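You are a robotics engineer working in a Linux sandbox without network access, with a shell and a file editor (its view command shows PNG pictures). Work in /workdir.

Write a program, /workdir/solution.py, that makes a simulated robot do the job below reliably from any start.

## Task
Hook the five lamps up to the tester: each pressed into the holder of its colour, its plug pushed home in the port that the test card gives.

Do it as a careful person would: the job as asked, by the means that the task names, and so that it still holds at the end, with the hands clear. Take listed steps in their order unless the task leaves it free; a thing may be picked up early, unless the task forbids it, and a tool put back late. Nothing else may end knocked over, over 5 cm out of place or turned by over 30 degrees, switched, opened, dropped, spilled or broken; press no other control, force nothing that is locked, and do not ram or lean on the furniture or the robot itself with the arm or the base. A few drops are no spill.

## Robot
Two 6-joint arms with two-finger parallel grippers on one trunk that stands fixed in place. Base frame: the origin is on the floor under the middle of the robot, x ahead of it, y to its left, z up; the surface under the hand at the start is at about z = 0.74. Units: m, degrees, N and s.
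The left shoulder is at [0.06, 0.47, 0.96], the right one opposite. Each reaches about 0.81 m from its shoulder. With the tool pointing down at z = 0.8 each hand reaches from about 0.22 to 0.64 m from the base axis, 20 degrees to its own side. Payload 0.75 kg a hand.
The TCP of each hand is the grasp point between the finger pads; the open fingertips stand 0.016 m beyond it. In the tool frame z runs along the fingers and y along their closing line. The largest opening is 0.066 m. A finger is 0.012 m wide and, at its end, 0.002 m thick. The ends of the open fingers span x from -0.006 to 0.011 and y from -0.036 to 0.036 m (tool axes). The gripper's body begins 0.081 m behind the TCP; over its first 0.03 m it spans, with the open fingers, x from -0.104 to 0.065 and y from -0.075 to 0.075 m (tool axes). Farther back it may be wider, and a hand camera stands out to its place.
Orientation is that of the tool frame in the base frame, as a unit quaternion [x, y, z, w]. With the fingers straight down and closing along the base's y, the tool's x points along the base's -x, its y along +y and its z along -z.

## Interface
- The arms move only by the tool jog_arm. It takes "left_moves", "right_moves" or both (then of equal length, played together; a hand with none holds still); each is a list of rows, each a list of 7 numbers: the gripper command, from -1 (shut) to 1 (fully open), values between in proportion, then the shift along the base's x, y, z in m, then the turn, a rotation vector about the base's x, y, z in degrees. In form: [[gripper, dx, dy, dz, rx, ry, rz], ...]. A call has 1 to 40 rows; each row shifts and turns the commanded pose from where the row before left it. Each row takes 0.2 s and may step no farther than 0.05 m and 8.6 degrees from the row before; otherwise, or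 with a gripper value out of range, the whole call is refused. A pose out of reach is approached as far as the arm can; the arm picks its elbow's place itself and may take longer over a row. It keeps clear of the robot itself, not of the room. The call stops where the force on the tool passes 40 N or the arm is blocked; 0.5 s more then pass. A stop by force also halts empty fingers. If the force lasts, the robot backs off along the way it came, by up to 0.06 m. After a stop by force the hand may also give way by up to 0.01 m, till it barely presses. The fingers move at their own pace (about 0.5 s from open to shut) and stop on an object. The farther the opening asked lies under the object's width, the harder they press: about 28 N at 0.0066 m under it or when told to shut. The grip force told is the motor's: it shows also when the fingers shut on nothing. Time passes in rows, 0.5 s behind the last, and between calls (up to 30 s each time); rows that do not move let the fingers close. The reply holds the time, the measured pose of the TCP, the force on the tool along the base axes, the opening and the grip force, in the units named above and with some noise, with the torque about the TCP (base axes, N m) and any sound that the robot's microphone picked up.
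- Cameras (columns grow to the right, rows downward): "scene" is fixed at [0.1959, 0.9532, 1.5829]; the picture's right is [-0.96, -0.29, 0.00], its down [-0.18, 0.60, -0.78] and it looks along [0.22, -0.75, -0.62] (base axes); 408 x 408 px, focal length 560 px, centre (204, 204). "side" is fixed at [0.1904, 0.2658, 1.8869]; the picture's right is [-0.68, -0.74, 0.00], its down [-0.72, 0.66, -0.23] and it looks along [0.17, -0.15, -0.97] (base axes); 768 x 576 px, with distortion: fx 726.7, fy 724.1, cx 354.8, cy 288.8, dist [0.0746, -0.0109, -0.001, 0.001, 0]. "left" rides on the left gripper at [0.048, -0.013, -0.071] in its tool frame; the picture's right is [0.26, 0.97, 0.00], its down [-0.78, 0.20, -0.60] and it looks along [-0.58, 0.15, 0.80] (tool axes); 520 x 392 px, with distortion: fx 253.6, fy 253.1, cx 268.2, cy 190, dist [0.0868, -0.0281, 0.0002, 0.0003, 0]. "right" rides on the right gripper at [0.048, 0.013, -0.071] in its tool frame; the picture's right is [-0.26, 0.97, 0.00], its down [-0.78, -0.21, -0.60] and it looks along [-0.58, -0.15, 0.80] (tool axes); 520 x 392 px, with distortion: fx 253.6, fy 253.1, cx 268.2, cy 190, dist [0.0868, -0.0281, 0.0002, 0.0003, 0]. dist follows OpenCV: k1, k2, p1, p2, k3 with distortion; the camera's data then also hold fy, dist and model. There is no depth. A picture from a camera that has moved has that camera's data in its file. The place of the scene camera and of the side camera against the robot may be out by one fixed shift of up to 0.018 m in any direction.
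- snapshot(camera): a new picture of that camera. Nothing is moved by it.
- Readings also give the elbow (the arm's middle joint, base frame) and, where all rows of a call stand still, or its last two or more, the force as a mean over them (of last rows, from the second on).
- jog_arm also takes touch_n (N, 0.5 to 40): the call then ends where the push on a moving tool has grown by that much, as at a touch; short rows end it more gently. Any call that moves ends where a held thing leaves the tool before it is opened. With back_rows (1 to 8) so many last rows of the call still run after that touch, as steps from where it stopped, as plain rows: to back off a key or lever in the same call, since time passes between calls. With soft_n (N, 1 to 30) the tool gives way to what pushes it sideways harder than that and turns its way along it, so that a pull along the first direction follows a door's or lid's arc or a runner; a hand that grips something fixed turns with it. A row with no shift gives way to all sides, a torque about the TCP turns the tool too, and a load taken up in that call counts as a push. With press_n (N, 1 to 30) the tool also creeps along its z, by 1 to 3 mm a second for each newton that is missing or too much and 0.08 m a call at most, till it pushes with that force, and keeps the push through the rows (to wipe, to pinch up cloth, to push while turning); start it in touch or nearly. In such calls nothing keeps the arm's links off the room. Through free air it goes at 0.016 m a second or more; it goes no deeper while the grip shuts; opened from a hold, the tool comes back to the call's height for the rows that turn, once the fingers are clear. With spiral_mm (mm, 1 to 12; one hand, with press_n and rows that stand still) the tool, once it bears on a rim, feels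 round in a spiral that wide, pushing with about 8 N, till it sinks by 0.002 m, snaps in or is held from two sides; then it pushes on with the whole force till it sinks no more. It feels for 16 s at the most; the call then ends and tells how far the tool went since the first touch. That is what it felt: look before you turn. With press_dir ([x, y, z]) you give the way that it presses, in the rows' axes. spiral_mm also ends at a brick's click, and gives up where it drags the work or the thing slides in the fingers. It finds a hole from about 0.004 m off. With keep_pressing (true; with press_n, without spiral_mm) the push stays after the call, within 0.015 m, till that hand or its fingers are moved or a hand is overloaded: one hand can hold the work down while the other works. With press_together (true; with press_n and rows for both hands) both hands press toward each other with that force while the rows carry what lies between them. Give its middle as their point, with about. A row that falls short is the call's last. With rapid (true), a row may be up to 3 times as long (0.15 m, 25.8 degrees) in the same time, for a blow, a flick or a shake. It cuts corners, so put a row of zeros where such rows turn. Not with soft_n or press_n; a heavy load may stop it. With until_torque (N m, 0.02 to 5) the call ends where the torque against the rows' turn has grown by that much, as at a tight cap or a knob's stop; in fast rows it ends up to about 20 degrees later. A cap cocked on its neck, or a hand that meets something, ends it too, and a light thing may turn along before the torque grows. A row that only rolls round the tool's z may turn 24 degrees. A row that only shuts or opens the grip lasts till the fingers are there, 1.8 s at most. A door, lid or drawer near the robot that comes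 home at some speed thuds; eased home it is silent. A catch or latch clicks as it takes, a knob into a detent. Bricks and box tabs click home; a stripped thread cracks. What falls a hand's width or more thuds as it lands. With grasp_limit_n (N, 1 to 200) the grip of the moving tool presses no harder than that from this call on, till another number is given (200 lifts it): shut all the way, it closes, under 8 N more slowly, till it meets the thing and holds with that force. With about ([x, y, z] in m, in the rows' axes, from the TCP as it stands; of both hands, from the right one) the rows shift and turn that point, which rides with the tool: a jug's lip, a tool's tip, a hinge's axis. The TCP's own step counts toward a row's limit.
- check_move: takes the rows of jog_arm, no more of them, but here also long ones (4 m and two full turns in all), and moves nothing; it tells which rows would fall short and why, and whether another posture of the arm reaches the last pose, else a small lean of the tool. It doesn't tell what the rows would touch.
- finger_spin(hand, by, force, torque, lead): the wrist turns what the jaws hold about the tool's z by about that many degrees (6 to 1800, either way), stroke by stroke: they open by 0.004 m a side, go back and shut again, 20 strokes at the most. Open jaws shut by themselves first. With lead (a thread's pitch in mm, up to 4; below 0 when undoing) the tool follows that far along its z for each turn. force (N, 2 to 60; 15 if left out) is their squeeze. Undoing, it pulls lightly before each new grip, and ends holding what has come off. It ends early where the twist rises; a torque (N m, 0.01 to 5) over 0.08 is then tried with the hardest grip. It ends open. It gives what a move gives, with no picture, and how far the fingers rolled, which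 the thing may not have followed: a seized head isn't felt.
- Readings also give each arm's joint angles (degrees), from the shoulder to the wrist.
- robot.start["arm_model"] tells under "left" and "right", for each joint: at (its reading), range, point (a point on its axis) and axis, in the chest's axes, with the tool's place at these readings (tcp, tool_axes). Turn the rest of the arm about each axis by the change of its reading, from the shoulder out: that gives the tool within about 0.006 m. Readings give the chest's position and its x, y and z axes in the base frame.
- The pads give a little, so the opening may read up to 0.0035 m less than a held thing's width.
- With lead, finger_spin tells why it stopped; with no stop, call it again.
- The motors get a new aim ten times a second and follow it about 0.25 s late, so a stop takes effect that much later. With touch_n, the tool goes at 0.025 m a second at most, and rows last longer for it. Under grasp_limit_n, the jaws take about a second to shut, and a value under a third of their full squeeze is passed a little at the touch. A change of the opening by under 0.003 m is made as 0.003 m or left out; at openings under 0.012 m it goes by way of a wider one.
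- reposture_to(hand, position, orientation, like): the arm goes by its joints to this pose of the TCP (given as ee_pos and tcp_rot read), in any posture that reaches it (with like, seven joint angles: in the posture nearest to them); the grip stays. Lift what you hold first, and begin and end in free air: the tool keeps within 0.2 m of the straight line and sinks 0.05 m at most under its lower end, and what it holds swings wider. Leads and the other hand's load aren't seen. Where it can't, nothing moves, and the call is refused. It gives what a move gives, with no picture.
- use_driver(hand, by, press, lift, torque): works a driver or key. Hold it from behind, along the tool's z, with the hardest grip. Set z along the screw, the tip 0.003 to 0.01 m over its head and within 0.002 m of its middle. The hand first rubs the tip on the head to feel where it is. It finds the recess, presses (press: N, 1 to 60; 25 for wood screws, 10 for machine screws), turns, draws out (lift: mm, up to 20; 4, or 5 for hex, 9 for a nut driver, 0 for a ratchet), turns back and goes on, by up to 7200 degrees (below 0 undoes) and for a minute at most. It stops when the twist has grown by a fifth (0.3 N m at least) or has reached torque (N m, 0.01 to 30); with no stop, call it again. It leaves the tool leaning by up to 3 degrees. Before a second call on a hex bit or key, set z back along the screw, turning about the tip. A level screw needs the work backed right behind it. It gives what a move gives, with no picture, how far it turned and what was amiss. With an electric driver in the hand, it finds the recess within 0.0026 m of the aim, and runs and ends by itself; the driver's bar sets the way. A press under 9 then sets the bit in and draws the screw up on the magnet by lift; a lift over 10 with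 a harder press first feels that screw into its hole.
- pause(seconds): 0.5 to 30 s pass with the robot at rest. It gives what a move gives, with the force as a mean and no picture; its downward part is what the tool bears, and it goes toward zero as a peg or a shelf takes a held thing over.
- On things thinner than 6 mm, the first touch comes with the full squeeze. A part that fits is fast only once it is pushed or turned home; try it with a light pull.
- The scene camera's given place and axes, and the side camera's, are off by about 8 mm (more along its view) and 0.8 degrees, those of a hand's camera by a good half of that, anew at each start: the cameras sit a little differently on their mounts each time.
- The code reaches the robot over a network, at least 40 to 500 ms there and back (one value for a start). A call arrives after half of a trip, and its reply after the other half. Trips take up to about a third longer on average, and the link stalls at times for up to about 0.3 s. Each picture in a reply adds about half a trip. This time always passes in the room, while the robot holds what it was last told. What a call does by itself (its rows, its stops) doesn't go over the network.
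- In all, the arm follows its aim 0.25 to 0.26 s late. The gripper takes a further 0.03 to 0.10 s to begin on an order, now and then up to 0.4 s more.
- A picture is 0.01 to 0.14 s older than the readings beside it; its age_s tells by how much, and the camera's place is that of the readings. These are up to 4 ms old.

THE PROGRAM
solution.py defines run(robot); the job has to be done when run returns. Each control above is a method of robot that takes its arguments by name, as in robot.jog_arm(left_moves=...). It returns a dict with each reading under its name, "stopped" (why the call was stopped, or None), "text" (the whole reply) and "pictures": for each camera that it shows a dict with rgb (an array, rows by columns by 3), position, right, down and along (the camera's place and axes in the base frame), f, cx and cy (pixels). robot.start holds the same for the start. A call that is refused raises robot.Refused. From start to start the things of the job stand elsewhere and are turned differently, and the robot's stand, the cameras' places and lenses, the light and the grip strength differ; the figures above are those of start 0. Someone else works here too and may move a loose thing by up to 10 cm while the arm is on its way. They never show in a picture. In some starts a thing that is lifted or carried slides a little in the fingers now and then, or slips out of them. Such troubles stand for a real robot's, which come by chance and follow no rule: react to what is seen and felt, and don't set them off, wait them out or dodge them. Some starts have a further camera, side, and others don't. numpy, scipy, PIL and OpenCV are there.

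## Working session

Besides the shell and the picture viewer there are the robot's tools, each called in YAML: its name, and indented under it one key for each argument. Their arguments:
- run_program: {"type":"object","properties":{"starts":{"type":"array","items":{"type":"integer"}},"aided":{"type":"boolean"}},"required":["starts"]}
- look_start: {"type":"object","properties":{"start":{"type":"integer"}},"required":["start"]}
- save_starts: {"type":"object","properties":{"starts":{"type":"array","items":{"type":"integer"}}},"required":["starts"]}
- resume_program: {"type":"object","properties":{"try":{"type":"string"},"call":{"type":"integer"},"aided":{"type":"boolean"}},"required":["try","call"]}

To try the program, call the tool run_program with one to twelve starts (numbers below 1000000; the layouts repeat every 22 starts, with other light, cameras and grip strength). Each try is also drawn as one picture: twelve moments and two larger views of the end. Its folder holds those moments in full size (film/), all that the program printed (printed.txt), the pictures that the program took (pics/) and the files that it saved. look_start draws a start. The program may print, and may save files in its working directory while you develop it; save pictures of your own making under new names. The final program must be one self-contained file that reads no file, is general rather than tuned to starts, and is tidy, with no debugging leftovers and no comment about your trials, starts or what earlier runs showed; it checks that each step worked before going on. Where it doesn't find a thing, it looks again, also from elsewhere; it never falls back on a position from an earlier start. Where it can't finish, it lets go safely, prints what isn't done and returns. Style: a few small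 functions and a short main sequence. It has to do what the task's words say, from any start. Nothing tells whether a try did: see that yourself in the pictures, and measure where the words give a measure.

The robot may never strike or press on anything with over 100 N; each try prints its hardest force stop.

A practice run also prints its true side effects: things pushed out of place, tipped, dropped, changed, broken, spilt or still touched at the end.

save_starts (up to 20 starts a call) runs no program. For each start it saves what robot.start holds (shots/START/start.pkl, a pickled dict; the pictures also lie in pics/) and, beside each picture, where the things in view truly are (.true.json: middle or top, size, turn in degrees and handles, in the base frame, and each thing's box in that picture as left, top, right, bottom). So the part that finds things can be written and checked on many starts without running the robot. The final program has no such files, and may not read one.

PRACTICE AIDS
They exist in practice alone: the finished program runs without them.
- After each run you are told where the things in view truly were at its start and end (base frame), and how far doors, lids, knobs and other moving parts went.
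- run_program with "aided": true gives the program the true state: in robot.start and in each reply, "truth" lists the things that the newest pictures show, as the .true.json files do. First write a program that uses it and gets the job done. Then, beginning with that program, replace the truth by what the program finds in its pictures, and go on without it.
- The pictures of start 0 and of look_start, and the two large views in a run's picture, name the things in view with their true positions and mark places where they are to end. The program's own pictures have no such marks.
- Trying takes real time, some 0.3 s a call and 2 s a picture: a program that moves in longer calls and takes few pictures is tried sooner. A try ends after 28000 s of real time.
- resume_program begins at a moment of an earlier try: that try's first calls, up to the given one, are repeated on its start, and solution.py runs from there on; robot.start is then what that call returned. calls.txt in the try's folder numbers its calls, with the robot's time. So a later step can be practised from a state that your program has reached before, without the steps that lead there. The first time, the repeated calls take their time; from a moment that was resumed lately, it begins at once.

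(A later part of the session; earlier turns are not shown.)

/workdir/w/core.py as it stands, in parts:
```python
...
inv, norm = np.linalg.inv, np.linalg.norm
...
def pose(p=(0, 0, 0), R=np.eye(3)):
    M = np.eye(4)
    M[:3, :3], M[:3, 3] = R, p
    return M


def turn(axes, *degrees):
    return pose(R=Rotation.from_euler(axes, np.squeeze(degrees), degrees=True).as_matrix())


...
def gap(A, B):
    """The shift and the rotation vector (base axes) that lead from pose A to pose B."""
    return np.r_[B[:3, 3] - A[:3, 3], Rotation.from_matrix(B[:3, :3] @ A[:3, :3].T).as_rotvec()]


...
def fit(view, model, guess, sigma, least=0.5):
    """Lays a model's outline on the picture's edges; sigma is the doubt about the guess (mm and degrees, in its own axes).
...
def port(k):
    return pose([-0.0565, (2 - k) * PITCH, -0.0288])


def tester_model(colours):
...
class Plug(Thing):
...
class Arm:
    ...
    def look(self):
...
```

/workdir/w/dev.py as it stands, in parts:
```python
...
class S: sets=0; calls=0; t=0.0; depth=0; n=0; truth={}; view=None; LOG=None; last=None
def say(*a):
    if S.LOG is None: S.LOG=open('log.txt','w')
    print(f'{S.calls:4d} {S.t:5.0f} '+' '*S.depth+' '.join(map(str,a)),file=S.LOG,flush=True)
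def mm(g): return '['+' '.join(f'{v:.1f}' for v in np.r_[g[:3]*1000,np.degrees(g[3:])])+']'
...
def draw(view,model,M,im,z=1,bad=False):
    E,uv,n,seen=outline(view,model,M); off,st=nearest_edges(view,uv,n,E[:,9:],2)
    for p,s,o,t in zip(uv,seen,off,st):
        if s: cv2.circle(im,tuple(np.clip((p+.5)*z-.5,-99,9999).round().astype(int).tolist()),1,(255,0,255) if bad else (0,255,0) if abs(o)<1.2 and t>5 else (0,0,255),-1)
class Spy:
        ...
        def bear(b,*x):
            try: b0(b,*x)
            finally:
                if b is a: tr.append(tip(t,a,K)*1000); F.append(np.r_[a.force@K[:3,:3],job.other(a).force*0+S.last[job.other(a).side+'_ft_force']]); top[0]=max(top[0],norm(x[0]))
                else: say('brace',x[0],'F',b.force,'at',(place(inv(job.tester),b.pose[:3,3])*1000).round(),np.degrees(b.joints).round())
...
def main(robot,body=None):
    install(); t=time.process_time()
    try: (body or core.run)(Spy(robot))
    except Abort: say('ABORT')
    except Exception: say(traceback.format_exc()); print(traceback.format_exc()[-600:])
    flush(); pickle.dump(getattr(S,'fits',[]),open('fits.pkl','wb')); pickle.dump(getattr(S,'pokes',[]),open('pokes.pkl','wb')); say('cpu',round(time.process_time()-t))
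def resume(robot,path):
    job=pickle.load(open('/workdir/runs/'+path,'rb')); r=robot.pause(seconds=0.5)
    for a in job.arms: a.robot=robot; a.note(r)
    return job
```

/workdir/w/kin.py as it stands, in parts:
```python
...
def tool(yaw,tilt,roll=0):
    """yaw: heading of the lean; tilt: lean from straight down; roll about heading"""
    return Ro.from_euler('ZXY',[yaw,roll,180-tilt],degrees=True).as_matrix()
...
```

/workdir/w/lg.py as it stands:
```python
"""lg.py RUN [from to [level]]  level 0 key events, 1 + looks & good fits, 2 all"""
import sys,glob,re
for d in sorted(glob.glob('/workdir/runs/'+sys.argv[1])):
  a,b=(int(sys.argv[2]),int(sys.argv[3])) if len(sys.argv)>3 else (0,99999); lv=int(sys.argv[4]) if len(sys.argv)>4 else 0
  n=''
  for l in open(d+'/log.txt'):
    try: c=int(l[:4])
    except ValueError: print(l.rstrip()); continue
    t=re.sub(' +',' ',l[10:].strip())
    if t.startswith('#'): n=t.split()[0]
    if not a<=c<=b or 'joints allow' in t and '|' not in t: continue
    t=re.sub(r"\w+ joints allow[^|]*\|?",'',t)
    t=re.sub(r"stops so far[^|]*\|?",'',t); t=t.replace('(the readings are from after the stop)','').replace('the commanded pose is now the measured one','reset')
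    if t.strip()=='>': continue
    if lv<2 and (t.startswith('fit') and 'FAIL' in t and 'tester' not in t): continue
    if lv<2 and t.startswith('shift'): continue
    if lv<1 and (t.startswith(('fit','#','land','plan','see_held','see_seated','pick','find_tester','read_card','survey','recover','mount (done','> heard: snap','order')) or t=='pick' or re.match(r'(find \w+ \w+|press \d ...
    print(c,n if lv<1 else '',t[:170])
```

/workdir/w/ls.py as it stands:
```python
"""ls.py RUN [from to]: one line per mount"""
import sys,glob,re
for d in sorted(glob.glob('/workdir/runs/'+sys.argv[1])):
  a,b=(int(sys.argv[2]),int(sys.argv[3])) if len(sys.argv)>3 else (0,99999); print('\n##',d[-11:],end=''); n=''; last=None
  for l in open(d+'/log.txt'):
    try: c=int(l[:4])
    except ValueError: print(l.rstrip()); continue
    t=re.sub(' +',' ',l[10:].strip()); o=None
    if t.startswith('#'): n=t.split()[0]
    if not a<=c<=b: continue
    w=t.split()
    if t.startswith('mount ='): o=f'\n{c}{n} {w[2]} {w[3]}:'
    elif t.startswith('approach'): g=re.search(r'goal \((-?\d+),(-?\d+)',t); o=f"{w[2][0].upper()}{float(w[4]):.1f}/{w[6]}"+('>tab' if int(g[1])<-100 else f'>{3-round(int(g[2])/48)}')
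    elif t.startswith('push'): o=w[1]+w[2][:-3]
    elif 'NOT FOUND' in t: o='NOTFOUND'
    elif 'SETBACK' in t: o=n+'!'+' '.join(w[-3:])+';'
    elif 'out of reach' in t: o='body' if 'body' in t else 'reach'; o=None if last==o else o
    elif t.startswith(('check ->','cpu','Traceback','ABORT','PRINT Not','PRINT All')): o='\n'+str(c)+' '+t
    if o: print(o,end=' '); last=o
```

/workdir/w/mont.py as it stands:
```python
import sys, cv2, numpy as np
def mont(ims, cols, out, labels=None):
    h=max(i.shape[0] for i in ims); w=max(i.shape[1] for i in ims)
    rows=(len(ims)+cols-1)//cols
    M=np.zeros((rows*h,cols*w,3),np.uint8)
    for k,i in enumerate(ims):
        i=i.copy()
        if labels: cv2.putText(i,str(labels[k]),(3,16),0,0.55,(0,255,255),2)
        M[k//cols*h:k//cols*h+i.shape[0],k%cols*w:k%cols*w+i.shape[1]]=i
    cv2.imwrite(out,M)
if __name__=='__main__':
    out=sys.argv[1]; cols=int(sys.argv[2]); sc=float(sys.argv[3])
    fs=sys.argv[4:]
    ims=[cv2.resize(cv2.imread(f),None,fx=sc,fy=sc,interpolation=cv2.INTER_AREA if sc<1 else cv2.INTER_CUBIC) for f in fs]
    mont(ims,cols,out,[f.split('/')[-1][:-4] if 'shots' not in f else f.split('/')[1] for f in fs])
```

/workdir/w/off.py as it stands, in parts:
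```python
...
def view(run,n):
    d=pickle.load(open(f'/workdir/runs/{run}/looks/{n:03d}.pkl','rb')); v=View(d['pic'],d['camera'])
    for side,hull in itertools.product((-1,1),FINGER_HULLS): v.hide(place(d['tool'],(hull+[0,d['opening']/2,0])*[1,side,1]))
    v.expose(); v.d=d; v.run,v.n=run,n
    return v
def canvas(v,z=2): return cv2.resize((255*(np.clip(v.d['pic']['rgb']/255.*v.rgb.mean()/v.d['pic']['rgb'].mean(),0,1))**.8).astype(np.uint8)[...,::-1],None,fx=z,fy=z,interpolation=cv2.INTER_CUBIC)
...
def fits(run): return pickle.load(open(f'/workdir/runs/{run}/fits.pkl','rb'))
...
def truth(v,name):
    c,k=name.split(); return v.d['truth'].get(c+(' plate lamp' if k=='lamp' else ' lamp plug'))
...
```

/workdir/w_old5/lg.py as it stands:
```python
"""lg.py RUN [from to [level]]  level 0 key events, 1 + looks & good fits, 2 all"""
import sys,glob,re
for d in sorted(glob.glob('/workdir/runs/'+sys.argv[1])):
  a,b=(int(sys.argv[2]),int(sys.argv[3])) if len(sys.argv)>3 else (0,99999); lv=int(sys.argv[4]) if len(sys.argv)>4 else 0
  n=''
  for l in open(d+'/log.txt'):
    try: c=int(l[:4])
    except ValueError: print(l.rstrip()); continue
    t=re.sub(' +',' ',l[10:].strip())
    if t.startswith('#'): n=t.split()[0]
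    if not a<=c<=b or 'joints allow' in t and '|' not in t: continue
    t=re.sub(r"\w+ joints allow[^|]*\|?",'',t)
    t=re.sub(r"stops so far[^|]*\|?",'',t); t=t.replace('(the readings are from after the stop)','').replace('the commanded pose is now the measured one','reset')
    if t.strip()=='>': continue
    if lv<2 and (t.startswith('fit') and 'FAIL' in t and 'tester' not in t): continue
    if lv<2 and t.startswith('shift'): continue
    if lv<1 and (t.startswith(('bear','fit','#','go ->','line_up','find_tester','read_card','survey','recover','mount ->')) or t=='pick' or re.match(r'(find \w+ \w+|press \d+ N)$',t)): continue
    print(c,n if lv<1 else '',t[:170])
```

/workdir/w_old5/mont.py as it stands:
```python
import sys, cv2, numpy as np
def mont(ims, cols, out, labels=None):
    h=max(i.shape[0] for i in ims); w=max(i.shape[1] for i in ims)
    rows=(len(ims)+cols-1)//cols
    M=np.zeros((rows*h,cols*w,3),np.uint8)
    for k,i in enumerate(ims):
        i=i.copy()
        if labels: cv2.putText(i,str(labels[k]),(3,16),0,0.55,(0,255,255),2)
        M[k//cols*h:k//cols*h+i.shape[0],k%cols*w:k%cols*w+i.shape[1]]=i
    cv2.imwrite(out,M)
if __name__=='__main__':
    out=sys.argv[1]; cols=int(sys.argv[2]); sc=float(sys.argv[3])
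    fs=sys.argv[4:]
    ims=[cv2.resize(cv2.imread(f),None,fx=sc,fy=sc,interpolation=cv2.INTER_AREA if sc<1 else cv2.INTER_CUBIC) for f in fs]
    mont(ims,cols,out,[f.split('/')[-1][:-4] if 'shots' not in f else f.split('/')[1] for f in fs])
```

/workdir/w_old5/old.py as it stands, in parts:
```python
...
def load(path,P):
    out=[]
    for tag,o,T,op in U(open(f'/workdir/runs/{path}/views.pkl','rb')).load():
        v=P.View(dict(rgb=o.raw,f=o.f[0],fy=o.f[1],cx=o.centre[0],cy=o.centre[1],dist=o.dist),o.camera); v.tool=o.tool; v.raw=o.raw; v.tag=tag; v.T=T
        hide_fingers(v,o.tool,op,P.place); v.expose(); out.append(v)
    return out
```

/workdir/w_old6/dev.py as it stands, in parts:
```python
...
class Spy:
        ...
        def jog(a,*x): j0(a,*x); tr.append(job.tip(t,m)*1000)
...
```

```bash
cd /workdir; cat w/off.py w/lk.py w/lz.py; ls runs | tail -20; nproc; free -g
```

```text
"""offline helpers"""
import sys,glob,pickle,re,time; sys.path.insert(0,'/workdir/w')
import core,dev
from core import *
from dev import mm,ps,draw
from mont import mont
def view(run,n):
    d=pickle.load(open(f'/workdir/runs/{run}/looks/{n:03d}.pkl','rb')); v=View(d['pic'],d['camera'])
    for side,hull in itertools.product((-1,1),FINGER_HULLS): v.hide(place(d['tool'],(hull+[0,d['opening']/2,0])*[1,side,1]))
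    v.expose(); v.d=d; v.run,v.n=run,n
    return v
def canvas(v,z=2): return cv2.resize((255*(np.clip(v.d['pic']['rgb']/255.*v.rgb.mean()/v.d['pic']['rgb'].mean(),0,1))**.8).astype(np.uint8)[...,::-1],None,fx=z,fy=z,interpolation=cv2.INTER_CUBIC)
def crop(v,model,M,centre=None,r=55,z=3):
    im=canvas(v,z); 
    if M is not None and model: draw(v,model,M,im,z)
    c=(v.project(M[:3,3] if centre is None else centre)*z).astype(int); im=cv2.copyMakeBorder(im,*[r*z]*4,0); c=np.clip(c,0,[520*z,392*z])
    return im[c[1]:c[1]+2*r*z,c[0]:c[0]+2*r*z]
def fits(run): return pickle.load(open(f'/workdir/runs/{run}/fits.pkl','rb'))
def thing(name): c,k=name.split(); return (Lamp if k=='lamp' else Plug)(c)
def truth(v,name):
    c,k=name.split(); return v.d['truth'].get(c+(' plate lamp' if k=='lamp' else ' lamp plug'))
def true_tester(v):
    T=v.d['truth'].get('lamp tester'); return T and pose([*T['centre'][:2],TESTER_TOP])@turn('Z',(T['yaw']+180)%180-90)
def runs(p): return sorted(d.split('/')[-1] for d in glob.glob('/workdir/runs/'+p))
"""lk.py RUN scale cols n n n -> m2.png"""
import sys,glob,cv2; sys.path.insert(0,'/workdir/w')
from mont import mont
d=glob.glob('/workdir/runs/'+sys.argv[1])[0]; sc=float(sys.argv[2])/2
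mont([cv2.resize(cv2.imread(f'{d}/looks/{int(n):03d}.jpg'),None,fx=sc,fy=sc,interpolation=cv2.INTER_AREA) for n in sys.argv[4:]],int(sys.argv[3]),'/workdir/w/m2.png',sys.argv[4:])
"""lz.py RUN zoom x0 y0 x1 y1 cols n n n -> m2.png  (raw pictures, cropped; n with suffix o = overlay)"""
import sys,glob,cv2,pickle,numpy as np; sys.path.insert(0,'/workdir/w')
from mont import mont
d=glob.glob('/workdir/runs/'+sys.argv[1])[0]; z=float(sys.argv[2]); x0,y0,x1,y1,c=map(int,sys.argv[3:8]); ims=[]
for n in sys.argv[8:]:
    if n.endswith('o'): im=cv2.resize(cv2.imread(f'{d}/looks/{int(n[:-1]):03d}.jpg')[2*y0:2*y1,2*x0:2*x1],None,fx=z/2,fy=z/2,interpolation=cv2.INTER_CUBIC)
    else:
        im=pickle.load(open(f'{d}/looks/{int(n):03d}.pkl','rb'))['pic']['rgb'][y0:y1,x0:x1,::-1]
        im=cv2.resize((255*(im/255.)**.7).astype(np.uint8),None,fx=z,fy=z,interpolation=cv2.INTER_CUBIC)
    ims.append(im)
mont(ims,c,'/workdir/w/m2.png',sys.argv[8:])
022_start3
023_start3
024_start3
025_start3
026_start10
026_start3
027_start10
027_start3
027_start5
028_start1
028_start10
028_start19
028_start3
029_start10
030_start1
030_start10
030_start15
030_start19
030_start3
030_start5
2
               total        used        free      shared  buff/cache   available
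Mem:               3           0           3           0           0           3
Swap:              0           0           0
```

```bash
cd /workdir; python3 w/ls.py '030*' | cut -c1-330
```

```text
## /030_start1
20#8 white lamp: L2.3/140>3 SNAP9 
51#14 white plug: #23!where it was; L1.8/170>tab R0.7/25>5 #36!arm was stopped; FAIL22 FAIL4 SNAP19 
184#43 green lamp: L0.9/115>1 FAIL4 in4 R1.0/125>5 SNAP12 
253#56 green plug: R1.5/30>4 SNAP12 
298#63 blue lamp: R0.8/110>4 SNAP12 
324#68 blue plug: R0.5/25>2 SNAP17 
363#75 red lamp: R0.8/120>2 SNAP7 
392#81 red plug: R1.0/30>1 FAIL4 SNAP14 
447#92 orange lamp: L0.8/120>1 SNAP12 
479#97 orange plug: R0.9/195>tab R0.7/25>3 #108!arm was stopped; FAIL29 #113!arm was stopped; FAIL29 #117!arm was stopped; 
594 ABORT 
594 cpu 262 
## 030_start10
25#10 white lamp: L1.6/135>1 in4 R0.6/115>3 SNAP9 
80#20 white plug: R1.2/180>tab R0.8/25>5 SNAP14 
132#30 green lamp: L1.8/130>1 in4 R0.8/115>5 SNAP9 
185#41 green plug: R1.1/20>4 SNAP14 
222#48 blue lamp: R0.7/115>4 SNAP7 
246#53 blue plug: R0.8/25>2 SNAP22 
286#60 red lamp: R0.6/115>2 FAIL4 SNAP9 
332#72 red plug: R0.6/25>tab #77!arm was stopped; R0.7/210>tab #80!arm was stopped; R0.6/-15>tab R0.7/25>1 #88!from near by; #90!where it was; R1.0/30>1 #93!from near by; 
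393 ABORT 
393 cpu 240 
## 030_start15
30#11 red lamp: R1.9/135>2 SNAP14 
59#16 red plug: R1.3/180>tab L0.7/30>1 SNAP9 
118#28 orange lamp: L0.5/115>1 SNAP7 
147#33 orange plug: L0.9/20>3 SNAP12 
183#40 white lamp: L1.1/115>3 SNAP22 
214#45 white plug: L1.0/170>tab R0.7/25>5 R0.8/25>5 #62!arm was stopped; FAIL17 FAIL4 FAIL4 FAIL4 FAIL4 R0.9/25>5 FAIL4 FAIL4 FAIL4 FAIL4 FAIL22 R0.6/25>5 FAIL4 SNAP19 
514#106 green lamp: L2.6/135>5 SNAP12 
540#111 green plug: L2.5/20>4 FAIL24 SNAP14 
604#122 blue lamp: R0.9/125>4 SNAP9 
635#127 blue plug: R1.0/30>2 FAIL22 
701 ABORT 
701 cpu 310 
## 030_start19
18#7 orange lamp: L0.7/120>1 FAIL4 SNAP12 
63#15 orange plug: L0.9/30>3 SNAP17 
106#22 white lamp: L1.6/135>3 SNAP12 
134#27 white plug: L1.1/170>tab R0.5/25>5 FAIL4 FAIL4 FAIL4 FAIL4 FAIL4 R0.5/30>5 FAIL4 FAIL4 FAIL4 FAIL4 FAIL4 R0.5/30>5 FAIL4 FAIL4 FAIL4 FAIL4 FAIL4 R0.6/30>5 FAIL4 FAIL4 FAIL4 FAIL4 FAIL4 R0.6/30>5 FAIL4 FAIL4 FAIL4 FAIL4 FAIL4 R0.5/30>5 FAIL4 FAIL4 FAIL4 FAIL4 FAIL4 R0.8/30>5 FAIL4 
701 ABORT 
701 cpu 214 
## /030_start3
18#7 blue lamp: R1.0/115>4 SNAP9 
43#12 blue plug: R1.8/25>2 FAIL22 #19!arm was stopped; #21!where it was; #24!where it was; #31!where it was; #34!where it was; 
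119 ABORT 
119 cpu 59 
## /030_start5
60#24 orange lamp: L0.6/115>1 FAIL4 SNAP9 
102#34 orange plug: L1.0/25>3 SNAP14 
140#41 white lamp: L0.9/115>3 SNAP9 
166#46 white plug: L0.9/0>tab R1.2/25>5 SNAP14 
220#56 green lamp: L1.5/135>5 SNAP9 
245#61 green plug: L0.8/30>4 FAIL4 FAIL19 #72!in the fingers; #74!where it was; #76!where it was; #78!where it was; #80!where it was; 
316 ABORT 
316 cpu 156 
```

View /workdir/start0/pics/000_side.png

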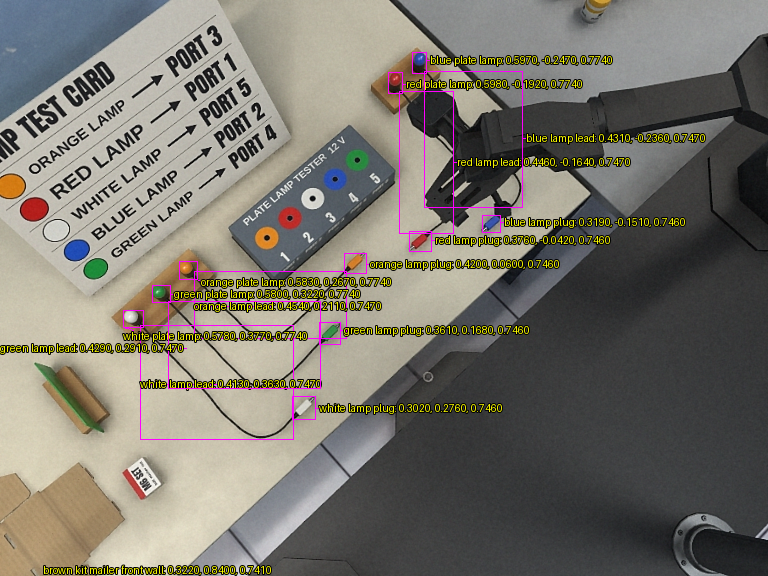

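```bash
cd /workdir; cat > w/t45.py <<'E'
import pickle,glob,numpy as np,sys
np.set_printoptions(precision=1,suppress=True,linewidth=220)
for d in sorted(glob.glob('runs/'+sys.argv[1])):
    P=pickle.load(open(d+'/pokes.pkl','rb')); print('##',d); k=0
    for c,name,side,tr,r,snap,q,F in P:
        if 'plug' not in name: continue
        if 'start19' in d and 'white' in name:
            k+=1
            if k%5!=1: continue
        print(c,name[:3],side[0],'SNAP' if snap else 'FAIL',q[1:].astype(int),'t0',tr[0],'t1',tr[1],'x',np.round(tr[2:,0],1),'end',tr[-2] if len(tr)>3 else '')
E
python3 w/t45.py '030*'
```

```text
## runs/030_start1
136 whi r FAIL [ 31 108 -37  29  76] t0 [-3.2  0.4  0.2] t1 [4.5 1.3 0.3] x [ 5.   5.   5.   7.1  7.5 11.3 19.4 20.3] end [19.4 -1.5  3.5]
150 whi r FAIL [ 31 111 -52  24  87] t0 [-2.2 -0.3  1.2] t1 [3.3 1.4 0.8] x [3.6] end 
182 whi r SNAP [ 31 112 -54  24  88] t0 [-2.8 -1.7 -0.5] t1 [4.6 1.6 0.2] x [ 5.6  5.7  6.4  6.9  6.9 10.5 10.9] end [10.5  1.9 -0.1]
296 gre r SNAP [ 39  92 -35  44  68] t0 [-1.3  1.1  1.5] t1 [ 5.4  0.7 -0.2] x [ 6.5  8.7 10.1 10. ] end [10.1  0.8 -0.4]
361 blu r SNAP [ 44  79 -25  44  66] t0 [-1.5 -0.5  1.2] t1 [4.5 1.5 0.5] x [ 5.5  5.9  6.5  8.6 10.8 10.6] end [10.8  2.   0.4]
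418 red r FAIL [ 46  80 -36  34  85] t0 [-3.  -0.7  1.1] t1 [3.9 1.9 0.7] x [4.2] end 
445 red r SNAP [ 46  79 -31  34  78] t0 [-1.5  0.1  0.1] t1 [4.7 1.6 0.5] x [ 5.8  7.1  8.3 10.9 10.8] end [10.9  2.   0.1]
539 ora r FAIL [ 38  91 -26  36  65] t0 [-2.8  0.2  0.2] t1 [ 5.1  0.6 -0. ] x [ 5.5  5.6  5.7  6.2  6.5  6.6  7.   8.7 13.1 23.1 23.8] end [23.1 -2.   4.4]
574 ora r FAIL [ 38  92 -32  32  67] t0 [-2.1  0.9  0.8] t1 [ 4.6  1.5 -0.6] x [ 5.5  5.7  5.7  5.9  6.4  6.5  6.5  8.2 11.5 18.8 19.2] end [18.8  0.7  2.7]
## runs/030_start10
130 whi r SNAP [ 25 118 -38  37  87] t0 [-1.  -0.2  1.1] t1 [6.4 1.6 0.4] x [ 7.7  9.1 10.8 14.3 14. ] end [14.3  2.3  1.9]
220 gre r SNAP [ 28 111 -18  32  66] t0 [-1.9  0.1  0.9] t1 [5.9 1.6 0.5] x [ 7.2  7.9  8.5 11.6 11.9] end [11.6  2.1  0.1]
284 blu r SNAP [ 36  95 -28  40  84] t0 [-2.   0.3 -0.2] t1 [ 4.8  2.1 -0. ] x [ 5.8  6.   7.3  7.8  8.6 10.3 11.8 11.7] end [11.8  2.6  0.1]
## runs/030_start15
116 red l SNAP [ 41  90 -46  47  81] t0 [-1.6  0.3  0.3] t1 [ 5.6 -0.4 -0.2] x [7.  9.1 9.3] end [ 9.1 -1.1  1.4]
181 ora l SNAP [ 45  78 -19  39  65] t0 [-2.8  0.7  0.1] t1 [ 4.6 -0.2  0.3] x [ 6.1  7.3 10.1 10.1] end [10.1 -0.8  0.3]
294 whi r FAIL [ 42  86 -38  43  87] t0 [-2.3  0.2  0.3] t1 [ 5.2 -1.5 -0.4] x [ 8.9  9.   9.7 13.1 22.8 23.2] end [ 22.8 -11.   -8.5]
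310 whi r FAIL [ 43  80 -19  47  60] t0 [-1.  -0.1  0.8] t1 [ 4.  -1.2 -0.4] x [4.1] end 
324 whi r FAIL [ 43  81 -21  47  64] t0 [-2.4 -1.9 -0.2] t1 [ 4.  -1.9 -1.2] x [4.2] end 
337 whi r FAIL [ 47  71 -16  57  60] t0 [-1.1  0.6  0.5] t1 [ 0.7  2.2 -2.6] x [0.6] end 
351 whi r FAIL [ 44  77 -17  50  59] t0 [-1.7 -0.1  2.3] t1 [1.3 1.9 0.2] x [1.3] end 
387 whi r FAIL [ 40  89 -38  39  81] t0 [-2.6 -0.1  0.9] t1 [ 1.5  2.4 -0.7] x [1.3] end 
403 whi r FAIL [ 41  87 -38  40  80] t0 [-2.2  2.1 -0.8] t1 [ 1.4  3.7 -1.7] x [1.3] end 
415 whi r FAIL [ 40  88 -34  40  76] t0 [-1.8 -1.7  0.3] t1 [ 4.  -1.6  0.6] x [4.1] end 
428 whi r FAIL [ 42  85 -35  42  77] t0 [-1.8  2.1 -0.4] t1 [ 1.4  3.7 -1.1] x [1.3] end 
455 whi r FAIL [ 40  87 -36  40  78] t0 [-1.7 -0.4  1.3] t1 [ 4.5 -1.6  0. ] x [ 5.2  5.7  6.3  7.5  8.8 13.4 23.5 24.1] end [23.5 -4.3  2.6]
486 whi r FAIL [ 42  84 -34  44  73] t0 [-2.8 -0.   0.9] t1 [ 0.9  2.2 -1.4] x [0.8] end 
512 whi r SNAP [ 40  89 -40  37  78] t0 [-2.   0.6  0.7] t1 [ 4.5 -1.6 -0.3] x [ 5.5  6.   6.4  7.2  9.3 13.5 14. ] end [13.5 -2.7  0.6]
576 gre l FAIL [51 69 -7 32 64] t0 [-1.9  0.2  1.4] t1 [ 5.8 -0.4  0.5] x [6.1 6.3 6.9 7.  7.2 7.4 7.8 8. ] end [ 7.8 -1.6  1.7]
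602 gre l SNAP [ 52  68 -25  34  82] t0 [-2.1  0.1  0.3] t1 [ 5.  -0.3  0. ] x [ 6.1  7.   9.1 11.1 11.3] end [11.1 -0.6 -0.1]
672 blu r FAIL [ 55  58 -27  46  75] t0 [-1.4 -0.5  0.9] t1 [5.9 0.4 0.1] x [6.1 6.1 6.1 6.1 6.3 6.9 9.8] end [6.9 1.2 2.4]
## runs/030_start19
104 ora l SNAP [ 49  73 -26  36  68] t0 [-1.7 -0.1  0.2] t1 [ 4.8 -0.6  0.2] x [ 5.2  5.7  6.4  8.7 10.7 10.7] end [10.7 -1.6  0.3]
172 whi r FAIL [ 38  93 -34  46  88] t0 [-1.6 -0.4  0.8] t1 [ 3.4 -0.4  0.5] x [3.4] end 
259 whi r FAIL [ 38  95 -42  44  96] t0 [-2.  -0.5 -0.1] t1 [ 3.8 -0.3  0.6] x [3.8] end 
349 whi r FAIL [ 38  95 -42  45  97] t0 [-2.2  0.   1.4] t1 [ 3.3 -0.4  0.3] x [3.4] end 
436 whi r FAIL [ 38  96 -45  44 101] t0 [-2.3 -0.3 -0. ] t1 [3.  0.  0.1] x [3.1] end 
523 whi r FAIL [ 38  97 -46  44 101] t0 [-1.6 -0.6 -0. ] t1 [2.7 0.  0.3] x [2.8] end 
614 whi r FAIL [ 38  94 -41  46  97] t0 [-1.4 -0.5  0.6] t1 [3.3 0.2 0.1] x [3.4] end 
700 whi r FAIL [ 38  95 -43  45  99] t0 [-2.  -1.   0.4] t1 [ 3.4 -0.1  0.5] x [3.6] end 
## runs/030_start3
80 blu r FAIL [ 56  61 -34  34 109] t0 [-1.5  0.2  1.3] t1 [4.6 0.7 1. ] x [5.2 5.7 6.6 6.9 7.7 9.2 9.3] end [9.2 0.3 0.6]
## runs/030_start5
138 ora l SNAP [ 47  73 -29  52  77] t0 [-2.3  0.8  0.6] t1 [ 5.4  0.5 -0.2] x [ 7.1  8.5 10.7 12.2 12.1] end [12.2  0.5 -0.3]
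218 whi r SNAP [ 33 102 -36  42  99] t0 [-2.3  0.1 -0.4] t1 [4.3 0.  0.3] x [ 5.1  6.5  8.8 10.9 10.9] end [10.9  0.2 -0.2]
268 gre l FAIL [ 49  71 -31  44  84] t0 [-1.3 -0.6  1. ] t1 [ 2.2 -2.4 -0.9] x [2.1] end 
294 gre l FAIL [ 46  77 -31  36  82] t0 [-2.  -0.7  1.1] t1 [ 5.2 -1.  -0.4] x [ 6.5  7.2  7.8  8.3  9.3 26.6] end [ 9.3 -1.8  3.3]
```

```bash
cd /workdir; python3 w/lg.py 030_start3 58 84 1; sed -n 66,84p runs/030_start3/calls.txt | cut -c1-200; python3 - <<'E'
import pickle
d=pickle.load(open('/workdir/runs/030_start3/looks/018.pkl','rb'))
for k,v in d['truth'].items():
    if 'blue' in k or 'tester' in k: print(v)
E
```

```text
58  land -> off [-0.4 -0.6 -1.1 0.6 -0.2 -0.3]
59  #17 look right [434. 73. 803.] [ 61. 54. 60. -33. 36. 108.]
59  fit tester 0.62 (515,1,796 h-18 e-0) d[-1.0 -2.6 -2.2 0.2 -0.3 0.3]
59  fit blue plug 0.80 (455,75,789 h-18 e0) d[0.2 0.2 0.2 0.5 -0.6 0.4]
59  see_held -> [0.1 0.6 0.3 0.9 -0.4 1.1]
60  land -> off [0.6 0.0 -0.1 0.4 0.3 0.1]
61  #18 look right [440. 67. 800.] [ 60. 54. 61. -33. 35. 108.]
61  fit tester 0.63 (515,1,796 h-17 e-1) d[0.6 0.4 0.4 -0.1 0.3 0.2]
61  fit blue plug 0.80 (461,69,786 h-18 e0) d[-0.0 0.1 0.0 0.4 0.0 0.1]
61  see_held -> [0.0 0.7 0.3 1.3 -0.3 1.2]
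65  hold_down left y 48
67  #19 look left [476. 119. 961.] [41. 33. 61. -2. 77. 11.]
67  fit tester 0.75 (524,-12,803 h-18 e3) d[12.5 -9.3 7.6 -1.8 -3.1 -0.7]
70  land -> off [1.2 0.6 1.7 -0.6 0.6 -0.7]
71  brace [ -0. -0. -16.] F [-11.2 6.7 22.5] at [19. 84. 0.] [ 32. 50. 77. 82. 24. -22.]
78  > stopped in row 2 (right hand): the arm was blocked; reset
79  brace [0. 0. 0.] F [-0.1 0.3 -6.2] at [46. 79. 65.] [ 32. 47. 72. 76. 24. -12.]
80  push FAIL 22.0N (-1.5 0.2 1.3) (4.6 0.7 1.0) 5 6 7 7 8 (9.2 0.3 0.6) q56,61 slip 0,-0 F [-23. -24. 6. -8. 6. 22.]
82  > stopped in row 4 (right hand): the force on the tool passed its limit at 40 N ; reset
82  PRINT the right arm was stopped; trying again
82  recover
83  set_down
84  > stopped in row 5 (right hand): the held thing left the tool; reset
84  !! SETBACK the right arm was stopped
66 162.4 s jog_arm
67 162.6 s snapshot
68 166.6 s jog_arm
69 168.6 s jog_arm
70 170.6 s jog_arm
71 173.8 s jog_arm
72 174.8 s jog_arm
73 175.8 s jog_arm
74 176.8 s jog_arm
75 177.8 s jog_arm
76 178.8 s jog_arm
77 179.8 s jog_arm
78 181.1 s jog_arm
79 184.7 s jog_arm
80 189.9 s jog_arm
81 191.5 s jog_arm
82 192.8 s jog_arm
83 194.2 s jog_arm
84 196.2 s jog_arm
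{'name': 'blue lamp lead', 'centre': [0.4, 0.008, 0.77], 'corners': [[0.365, 0.068, 0.756], [0.415, -0.052, 0.776], [0.491, -0.049, 0.803], [0.433, 0.076, 0.782]], 'top_z': 0.805}
{'name': 'blue plate lamp', 'centre': [0.506, -0.048, 0.807], 'size': [0.021, 0.021, 0.052], 'yaw': -86.0, 'tilt': 0, 'foot_top_z': [0.781, 0.833]}
{'name': 'blue lamp plug', 'centre': [0.453, 0.069, 0.782], 'size': [0.012, 0.012, 0.046], 'yaw': -108.0, 'tilt': 90, 'foot_top_z': [0.774, 0.791]}
{'name': 'lamp tester', 'centre': [0.521, -0.002, 0.768], 'size': [0.26, 0.11, 0.055], 'yaw': -107.0, 'tilt': 0, 'foot_top_z': [0.74, 0.795]}
```

```bash
cd /workdir; cat > solution.py <<'E'
import sys; sys.path.insert(0,'/workdir/w')
import dev
from dev import *
def body(robot):
    job=dev.resume(robot,'030_start3/state_43.pkl'); L,a=job.arms; a.grip=L.grip=-1.0
    K=turn('Z',-17); x,y,z=K[:3,:3].T; a.push=4.5*x; p0=a.pose.copy(); a.snapped=False
    def tell(s):
        a.look(); P,T=S.truth['blue lamp plug'],S.truth['lamp tester']
        g=gap(p0,a.pose)
        say('TELL',s,'hand',(g[:3]@K[:3,:3]*1000).round(1),np.degrees(g[3:]@K[:3,:3]).round(1),'F',(a.force@K[:3,:3]).round(),'plug',P['centre'],P['yaw'],P['tilt'],'T',T['centre'],T['yaw'],a.snapped)
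    tell('start'); aimed=0
    while norm(a.push)<16 and not a.snapped:
        gone=max(gap(p0,a.pose)[:3]@x-aimed,0); aimed+=gone
        a.bear(a.push+2.5*x,gone*x); tell(f'{norm(a.push):.1f}')
    for r in (0.001,0.002,0.003):
        for nm,d in (('y',y),('z',z)):
            for s in (1,-2,1):
                if not a.snapped: a.jog([s*r*d/2]*2); tell(f'{nm}{s*r*1000}')
def run(robot): dev.main(robot,body)
E
```

```text
(no output)
```

resume_program:
  try: "030_start3"
  call: 71
  aided: true

```text
start 3: the program ran to its end; ended at 202 s after 48 calls; force stops 0; side effects: tester is still touched; lamp blue plug is still touched; picture: runs/031_start3/film.png
truly, at the start (base frame, m): orange lamp lead middle [0.401, 0.196, 0.747]; orange plate lamp middle [0.527, 0.258, 0.774], turned -85.0 degrees; orange lamp plug middle [0.374, 0.044, 0.746], turned -87.0 degrees; red lamp lead middle [0.394, -0.197, 0.747]; red plate lamp middle [0.542, -0.242, 0.774], turned -98.0 degrees; red lamp plug middle [0.339, -0.068, 0.746], turned -105.0 degrees; white lamp lead middle [0.353, 0.346, 0.747]; white plate lamp middle [0.518, 0.367, 0.774], turned -85.0 degrees; white lamp plug middle [0.246, 0.254, 0.746], turned 67.0 degrees; blue lamp lead middle [0.371, -0.267, 0.747]; blue plate lamp middle [0.535, -0.297, 0.774], turned -98.0 degrees; blue lamp plug middle [0.27, -0.169, 0.746], turned 115.0 degrees; green lamp lead middle [0.372, 0.275, 0.747]; green plate lamp middle [0.522, 0.313, 0.774], turned -85.0 degrees; green lamp plug middle [0.31, 0.149, 0.746], turned -78.0 degrees; lamp tester middle [0.521, -0.002, 0.768], turned -107.0 degrees
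truly, at the end (base frame, m): orange lamp lead middle [0.401, 0.196, 0.747]; orange plate lamp middle [0.527, 0.258, 0.774], turned -85.0 degrees; orange lamp plug middle [0.374, 0.044, 0.746], turned -115.0 degrees; red lamp lead middle [0.394, -0.197, 0.747]; red plate lamp middle [0.542, -0.244, 0.774], turned -100.0 degrees; red lamp plug middle [0.339, -0.068, 0.746], turned -92.0 degrees; white lamp lead middle [0.353, 0.346, 0.747]; white plate lamp middle [0.518, 0.367, 0.774], turned -85.0 degrees; white lamp plug middle [0.246, 0.254, 0.746], turned 67.0 degrees; blue lamp lead middle [0.404, 0.008, 0.767]; blue plate lamp middle [0.506, -0.048, 0.807], turned -86.0 degrees; blue lamp plug middle [0.469, 0.065, 0.765], turned -113.0 degrees; green lamp lead middle [0.372, 0.275, 0.747]; green plate lamp middle [0.522, 0.313, 0.774], turned -85.0 degrees; green lamp plug middle [0.31, 0.149, 0.746], turned -78.0 degrees; lamp tester middle [0.521, -0.002, 0.768], turned -107.0 degrees
```

```bash
cd /workdir; grep -E "TELL|>" runs/031_start3/log.txt | cut -c11-200; python3 w/lz.py 031_start3 4 200 150 330 270 3 1 6 24
```

```text
 TELL start hand [ 0.   0.2 -0.4] [-0.1 -0.1  0. ] F [ -7. -12.   4.] plug [0.464, 0.066, 0.766] -107.0 90 T [0.521, -0.002, 0.768] -107.0 False
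 TELL 7.0 hand [ 0.5 -0.1 -0.3] [-0.2 -0.5  0.3] F [-10. -17.   6.] plug [0.464, 0.066, 0.766] -108.0 90 T [0.521, -0.002, 0.768] -107.0 False
 TELL 9.5 hand [ 0.7 -0.1 -0.6] [-0.6 -0.7  0.5] F [-15. -22.   6.] plug [0.465, 0.066, 0.766] -108.0 91 T [0.521, -0.002, 0.768] -107.0 False
 TELL 12.0 hand [ 1.4  0.  -0.8] [-0.7 -1.   0.7] F [-14. -16.   6.] plug [0.465, 0.066, 0.766] -108.0 91 T [0.521, -0.002, 0.768] -107.0 False
 TELL 14.5 hand [ 2.6  0.1 -0.9] [-0.9 -1.4  0.5] F [-14.  -8.   2.] plug [0.466, 0.065, 0.766] -109.0 91 T [0.521, -0.002, 0.768] -107.0 False
 TELL 17.0 hand [ 3.2  0.2 -1.1] [-1.1 -1.9  0.8] F [-18. -22.   6.] plug [0.467, 0.065, 0.765] -110.0 92 T [0.521, -0.002, 0.768] -107.0 False
 TELL y1.0 hand [ 3.3  0.2 -1. ] [-1.2 -1.9  0.9] F [-19. -23.   4.] plug [0.467, 0.065, 0.765] -110.0 92 T [0.521, -0.002, 0.768] -107.0 False
 TELL y-2.0 hand [ 3.5 -0.  -1.3] [-1.1 -2.   0.9] F [-15.   1.   4.] plug [0.467, 0.065, 0.765] -110.0 92 T [0.521, -0.002, 0.768] -107.0 False
 TELL y1.0 hand [ 3.5 -0.  -1.4] [-1.1 -2.   0.9] F [-17. -12.   4.] plug [0.467, 0.065, 0.765] -110.0 92 T [0.521, -0.002, 0.768] -107.0 False
 TELL z1.0 hand [ 3.5 -0.  -1.4] [-1.1 -2.   0.9] F [-17. -14.   4.] plug [0.467, 0.065, 0.765] -110.0 92 T [0.521, -0.002, 0.768] -107.0 False
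 TELL z-2.0 hand [ 3.5 -0.  -1.4] [-1.1 -2.   0.9] F [-17. -16.   4.] plug [0.467, 0.065, 0.765] -110.0 92 T [0.521, -0.002, 0.768] -107.0 False
 TELL z1.0 hand [ 3.5 -0.  -1.4] [-1.1 -2.   0.9] F [-17. -11.   4.] plug [0.467, 0.065, 0.765] -110.0 92 T [0.521, -0.002, 0.768] -107.0 False
 TELL y2.0 hand [ 4.2  0.1 -1.2] [-1.4 -2.1  0.9] F [-21. -28.   5.] plug [0.468, 0.065, 0.765] -110.0 92 T [0.521, -0.002, 0.768] -107.0 False
 TELL y-4.0 hand [ 4.7  0.4 -1.8] [-1.1 -2.5  1.2] F [-13.  10.   2.] plug [0.468, 0.065, 0.765] -113.0 93 T [0.521, -0.002, 0.768] -107.0 False
 TELL y2.0 hand [ 4.7  0.2 -1.8] [-1.1 -2.5  1.2] F [-18. -18.   4.] plug [0.468, 0.065, 0.765] -113.0 93 T [0.521, -0.002, 0.768] -107.0 False
 TELL z2.0 hand [ 4.7  0.2 -1.7] [-1.2 -2.5  1.3] F [-17. -14.   2.] plug [0.468, 0.065, 0.765] -113.0 93 T [0.521, -0.002, 0.768] -107.0 False
 TELL z-4.0 hand [ 4.7  0.2 -1.7] [-1.2 -2.5  1.3] F [-16. -15.   5.] plug [0.468, 0.065, 0.765] -113.0 93 T [0.521, -0.002, 0.768] -107.0 False
 TELL z2.0 hand [ 4.7  0.2 -1.7] [-1.2 -2.5  1.3] F [-17. -15.   3.] plug [0.468, 0.065, 0.765] -113.0 93 T [0.521, -0.002, 0.768] -107.0 False
 TELL y3.0 hand [ 5.2  0.5 -1.7] [-1.3 -2.1  0.8] F [-22. -27.   6.] plug [0.468, 0.065, 0.765] -113.0 93 T [0.521, -0.002, 0.768] -107.0 False
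 TELL y-6.0 hand [ 5.   0.1 -1.9] [-1.  -2.6  1.4] F [-11.  12.   1.] plug [0.468, 0.065, 0.765] -113.0 93 T [0.521, -0.002, 0.768] -107.0 False
 TELL y3.0 hand [ 5.  -0.1 -1.8] [-1.1 -2.5  1.4] F [-18. -19.   2.] plug [0.468, 0.065, 0.765] -113.0 93 T [0.521, -0.002, 0.768] -107.0 False
 TELL z3.0 hand [ 4.8 -0.  -1.7] [-1.2 -2.4  1.5] F [-16. -16.   0.] plug [0.468, 0.065, 0.765] -113.0 93 T [0.521, -0.002, 0.768] -107.0 False
 TELL z-6.0 hand [ 4.8  0.  -1.8] [-1.1 -2.4  1.4] F [-17. -18.   6.] plug [0.469, 0.065, 0.765] -113.0 93 T [0.521, -0.002, 0.768] -107.0 False
 TELL z3.0 hand [ 4.9  0.  -1.7] [-1.1 -2.4  1.4] F [-18. -18.   3.] plug [0.469, 0.065, 0.765] -113.0 93 T [0.521, -0.002, 0.768] -107.0 False
```

View /workdir/w/m2.png

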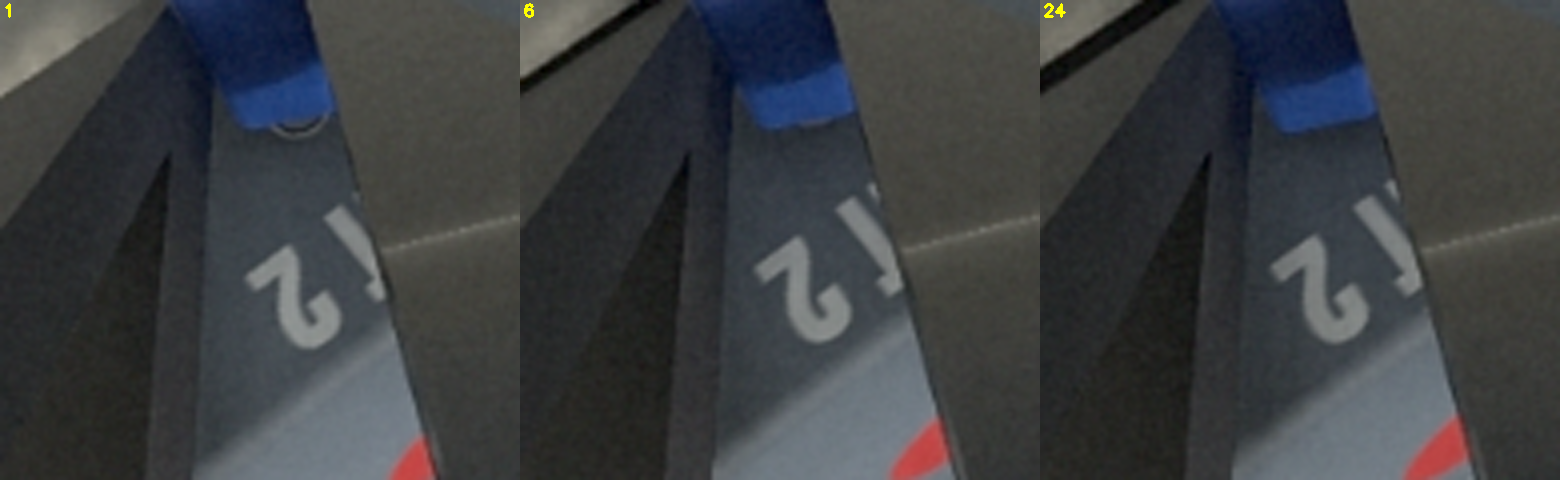

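```bash
cd /workdir; cat > w/t46.py <<'E'
from off import *
cols=['orange','red','white','blue','green']
T=[f for f in fits('030_start3') if f[0]==18 and f[1]=='tester'][-1][4]
P=[f for f in fits('030_start3') if f[0]==18 and f[1]=='blue plug'][-1][4]
v=view('030_start3',18); H=inv(v.d['tool'])@P; mount=inv(v.d['tool'])@v.camera
pl=Plug('blue'); ims=[]
for n in (1,3,6,7,8,13,14,24):
    d=pickle.load(open(f'/workdir/runs/031_start3/looks/{n:03d}.pkl','rb')); d['camera']=d['tool']@mount; pickle.dump(d,open(f'/workdir/runs/031_start3/looks/{n:03d}.pkl','wb'))
    v=view('031_start3',n); tool=v.d['tool']
    M,s=fit(v,tester_model(cols),T,[3,3,3,2,2,2],0.2); Q,s2=fit(v,pl.model,tool@H,[2,1,2,3,3,3],0.2)
    print(n,f'{s:.2f} {s2:.2f}','tester',mm(gap(np.eye(4),inv(T)@M)),'plug in hand',mm(gap(np.eye(4),inv(tool@H)@Q)),'plug in port',mm(gap(np.eye(4),inv(M@port(1))@Q)))
    im=canvas(v); draw(v,tester_model(cols),M,im,2); draw(v,pl.model,Q,im,2); ims.append(im)
mont([cv2.resize(i,None,fx=.75,fy=.75) for i in (ims[0],ims[-1])],2,'/workdir/w/m2.png',['1','24'])
E
cd w; python3 t46.py
```

```text
1 0.64 0.80 tester [0.2 -0.6 -0.3 0.2 -0.5 -0.2] plug in hand [0.1 -0.2 -0.3 0.4 0.5 -0.5] plug in port [-4.6 0.6 0.1 29.9 0.0 0.4]
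3 0.69 0.83 tester [0.2 -0.8 -0.3 0.1 -0.4 -0.1] plug in hand [0.0 -0.2 -0.3 0.3 0.5 -0.5] plug in port [-3.9 0.5 0.1 29.3 -0.5 1.0]
6 0.58 0.77 tester [0.5 -0.7 -0.4 0.2 -0.4 -0.1] plug in hand [-0.0 -0.4 -0.2 0.1 0.5 -1.0] plug in port [-1.5 0.6 -0.1 28.6 -1.5 1.1]
7 0.61 0.77 tester [0.6 -0.7 -0.3 0.2 -0.5 -0.1] plug in hand [-0.1 -0.3 -0.3 0.1 0.6 -0.9] plug in port [-1.6 0.6 -0.0 28.4 -1.3 1.3]
8 0.59 0.78 tester [0.8 -0.8 -0.5 0.2 -0.4 -0.0] plug in hand [-0.1 -0.4 -0.3 0.2 0.5 -1.1] plug in port [-1.4 0.6 -0.1 28.7 -1.5 1.2]
13 0.58 0.78 tester [0.7 -0.9 -0.4 0.2 -0.6 -0.1] plug in hand [-0.1 -0.4 -0.2 -0.0 0.6 -1.1] plug in port [-0.7 0.5 -0.0 28.1 -1.3 1.1]
14 0.60 0.77 tester [0.8 -0.5 -0.5 0.2 -0.4 0.0] plug in hand [-0.3 -0.5 0.2 -0.1 -0.3 -1.5] plug in port [-0.3 0.5 -0.1 28.4 -2.6 0.9]
24 0.59 0.77 tester [0.8 -0.8 -0.4 0.3 -0.4 0.2] plug in hand [-0.1 -0.4 0.3 -0.3 -0.7 -1.1] plug in port [0.1 0.7 -0.1 28.1 -2.9 1.1]
```

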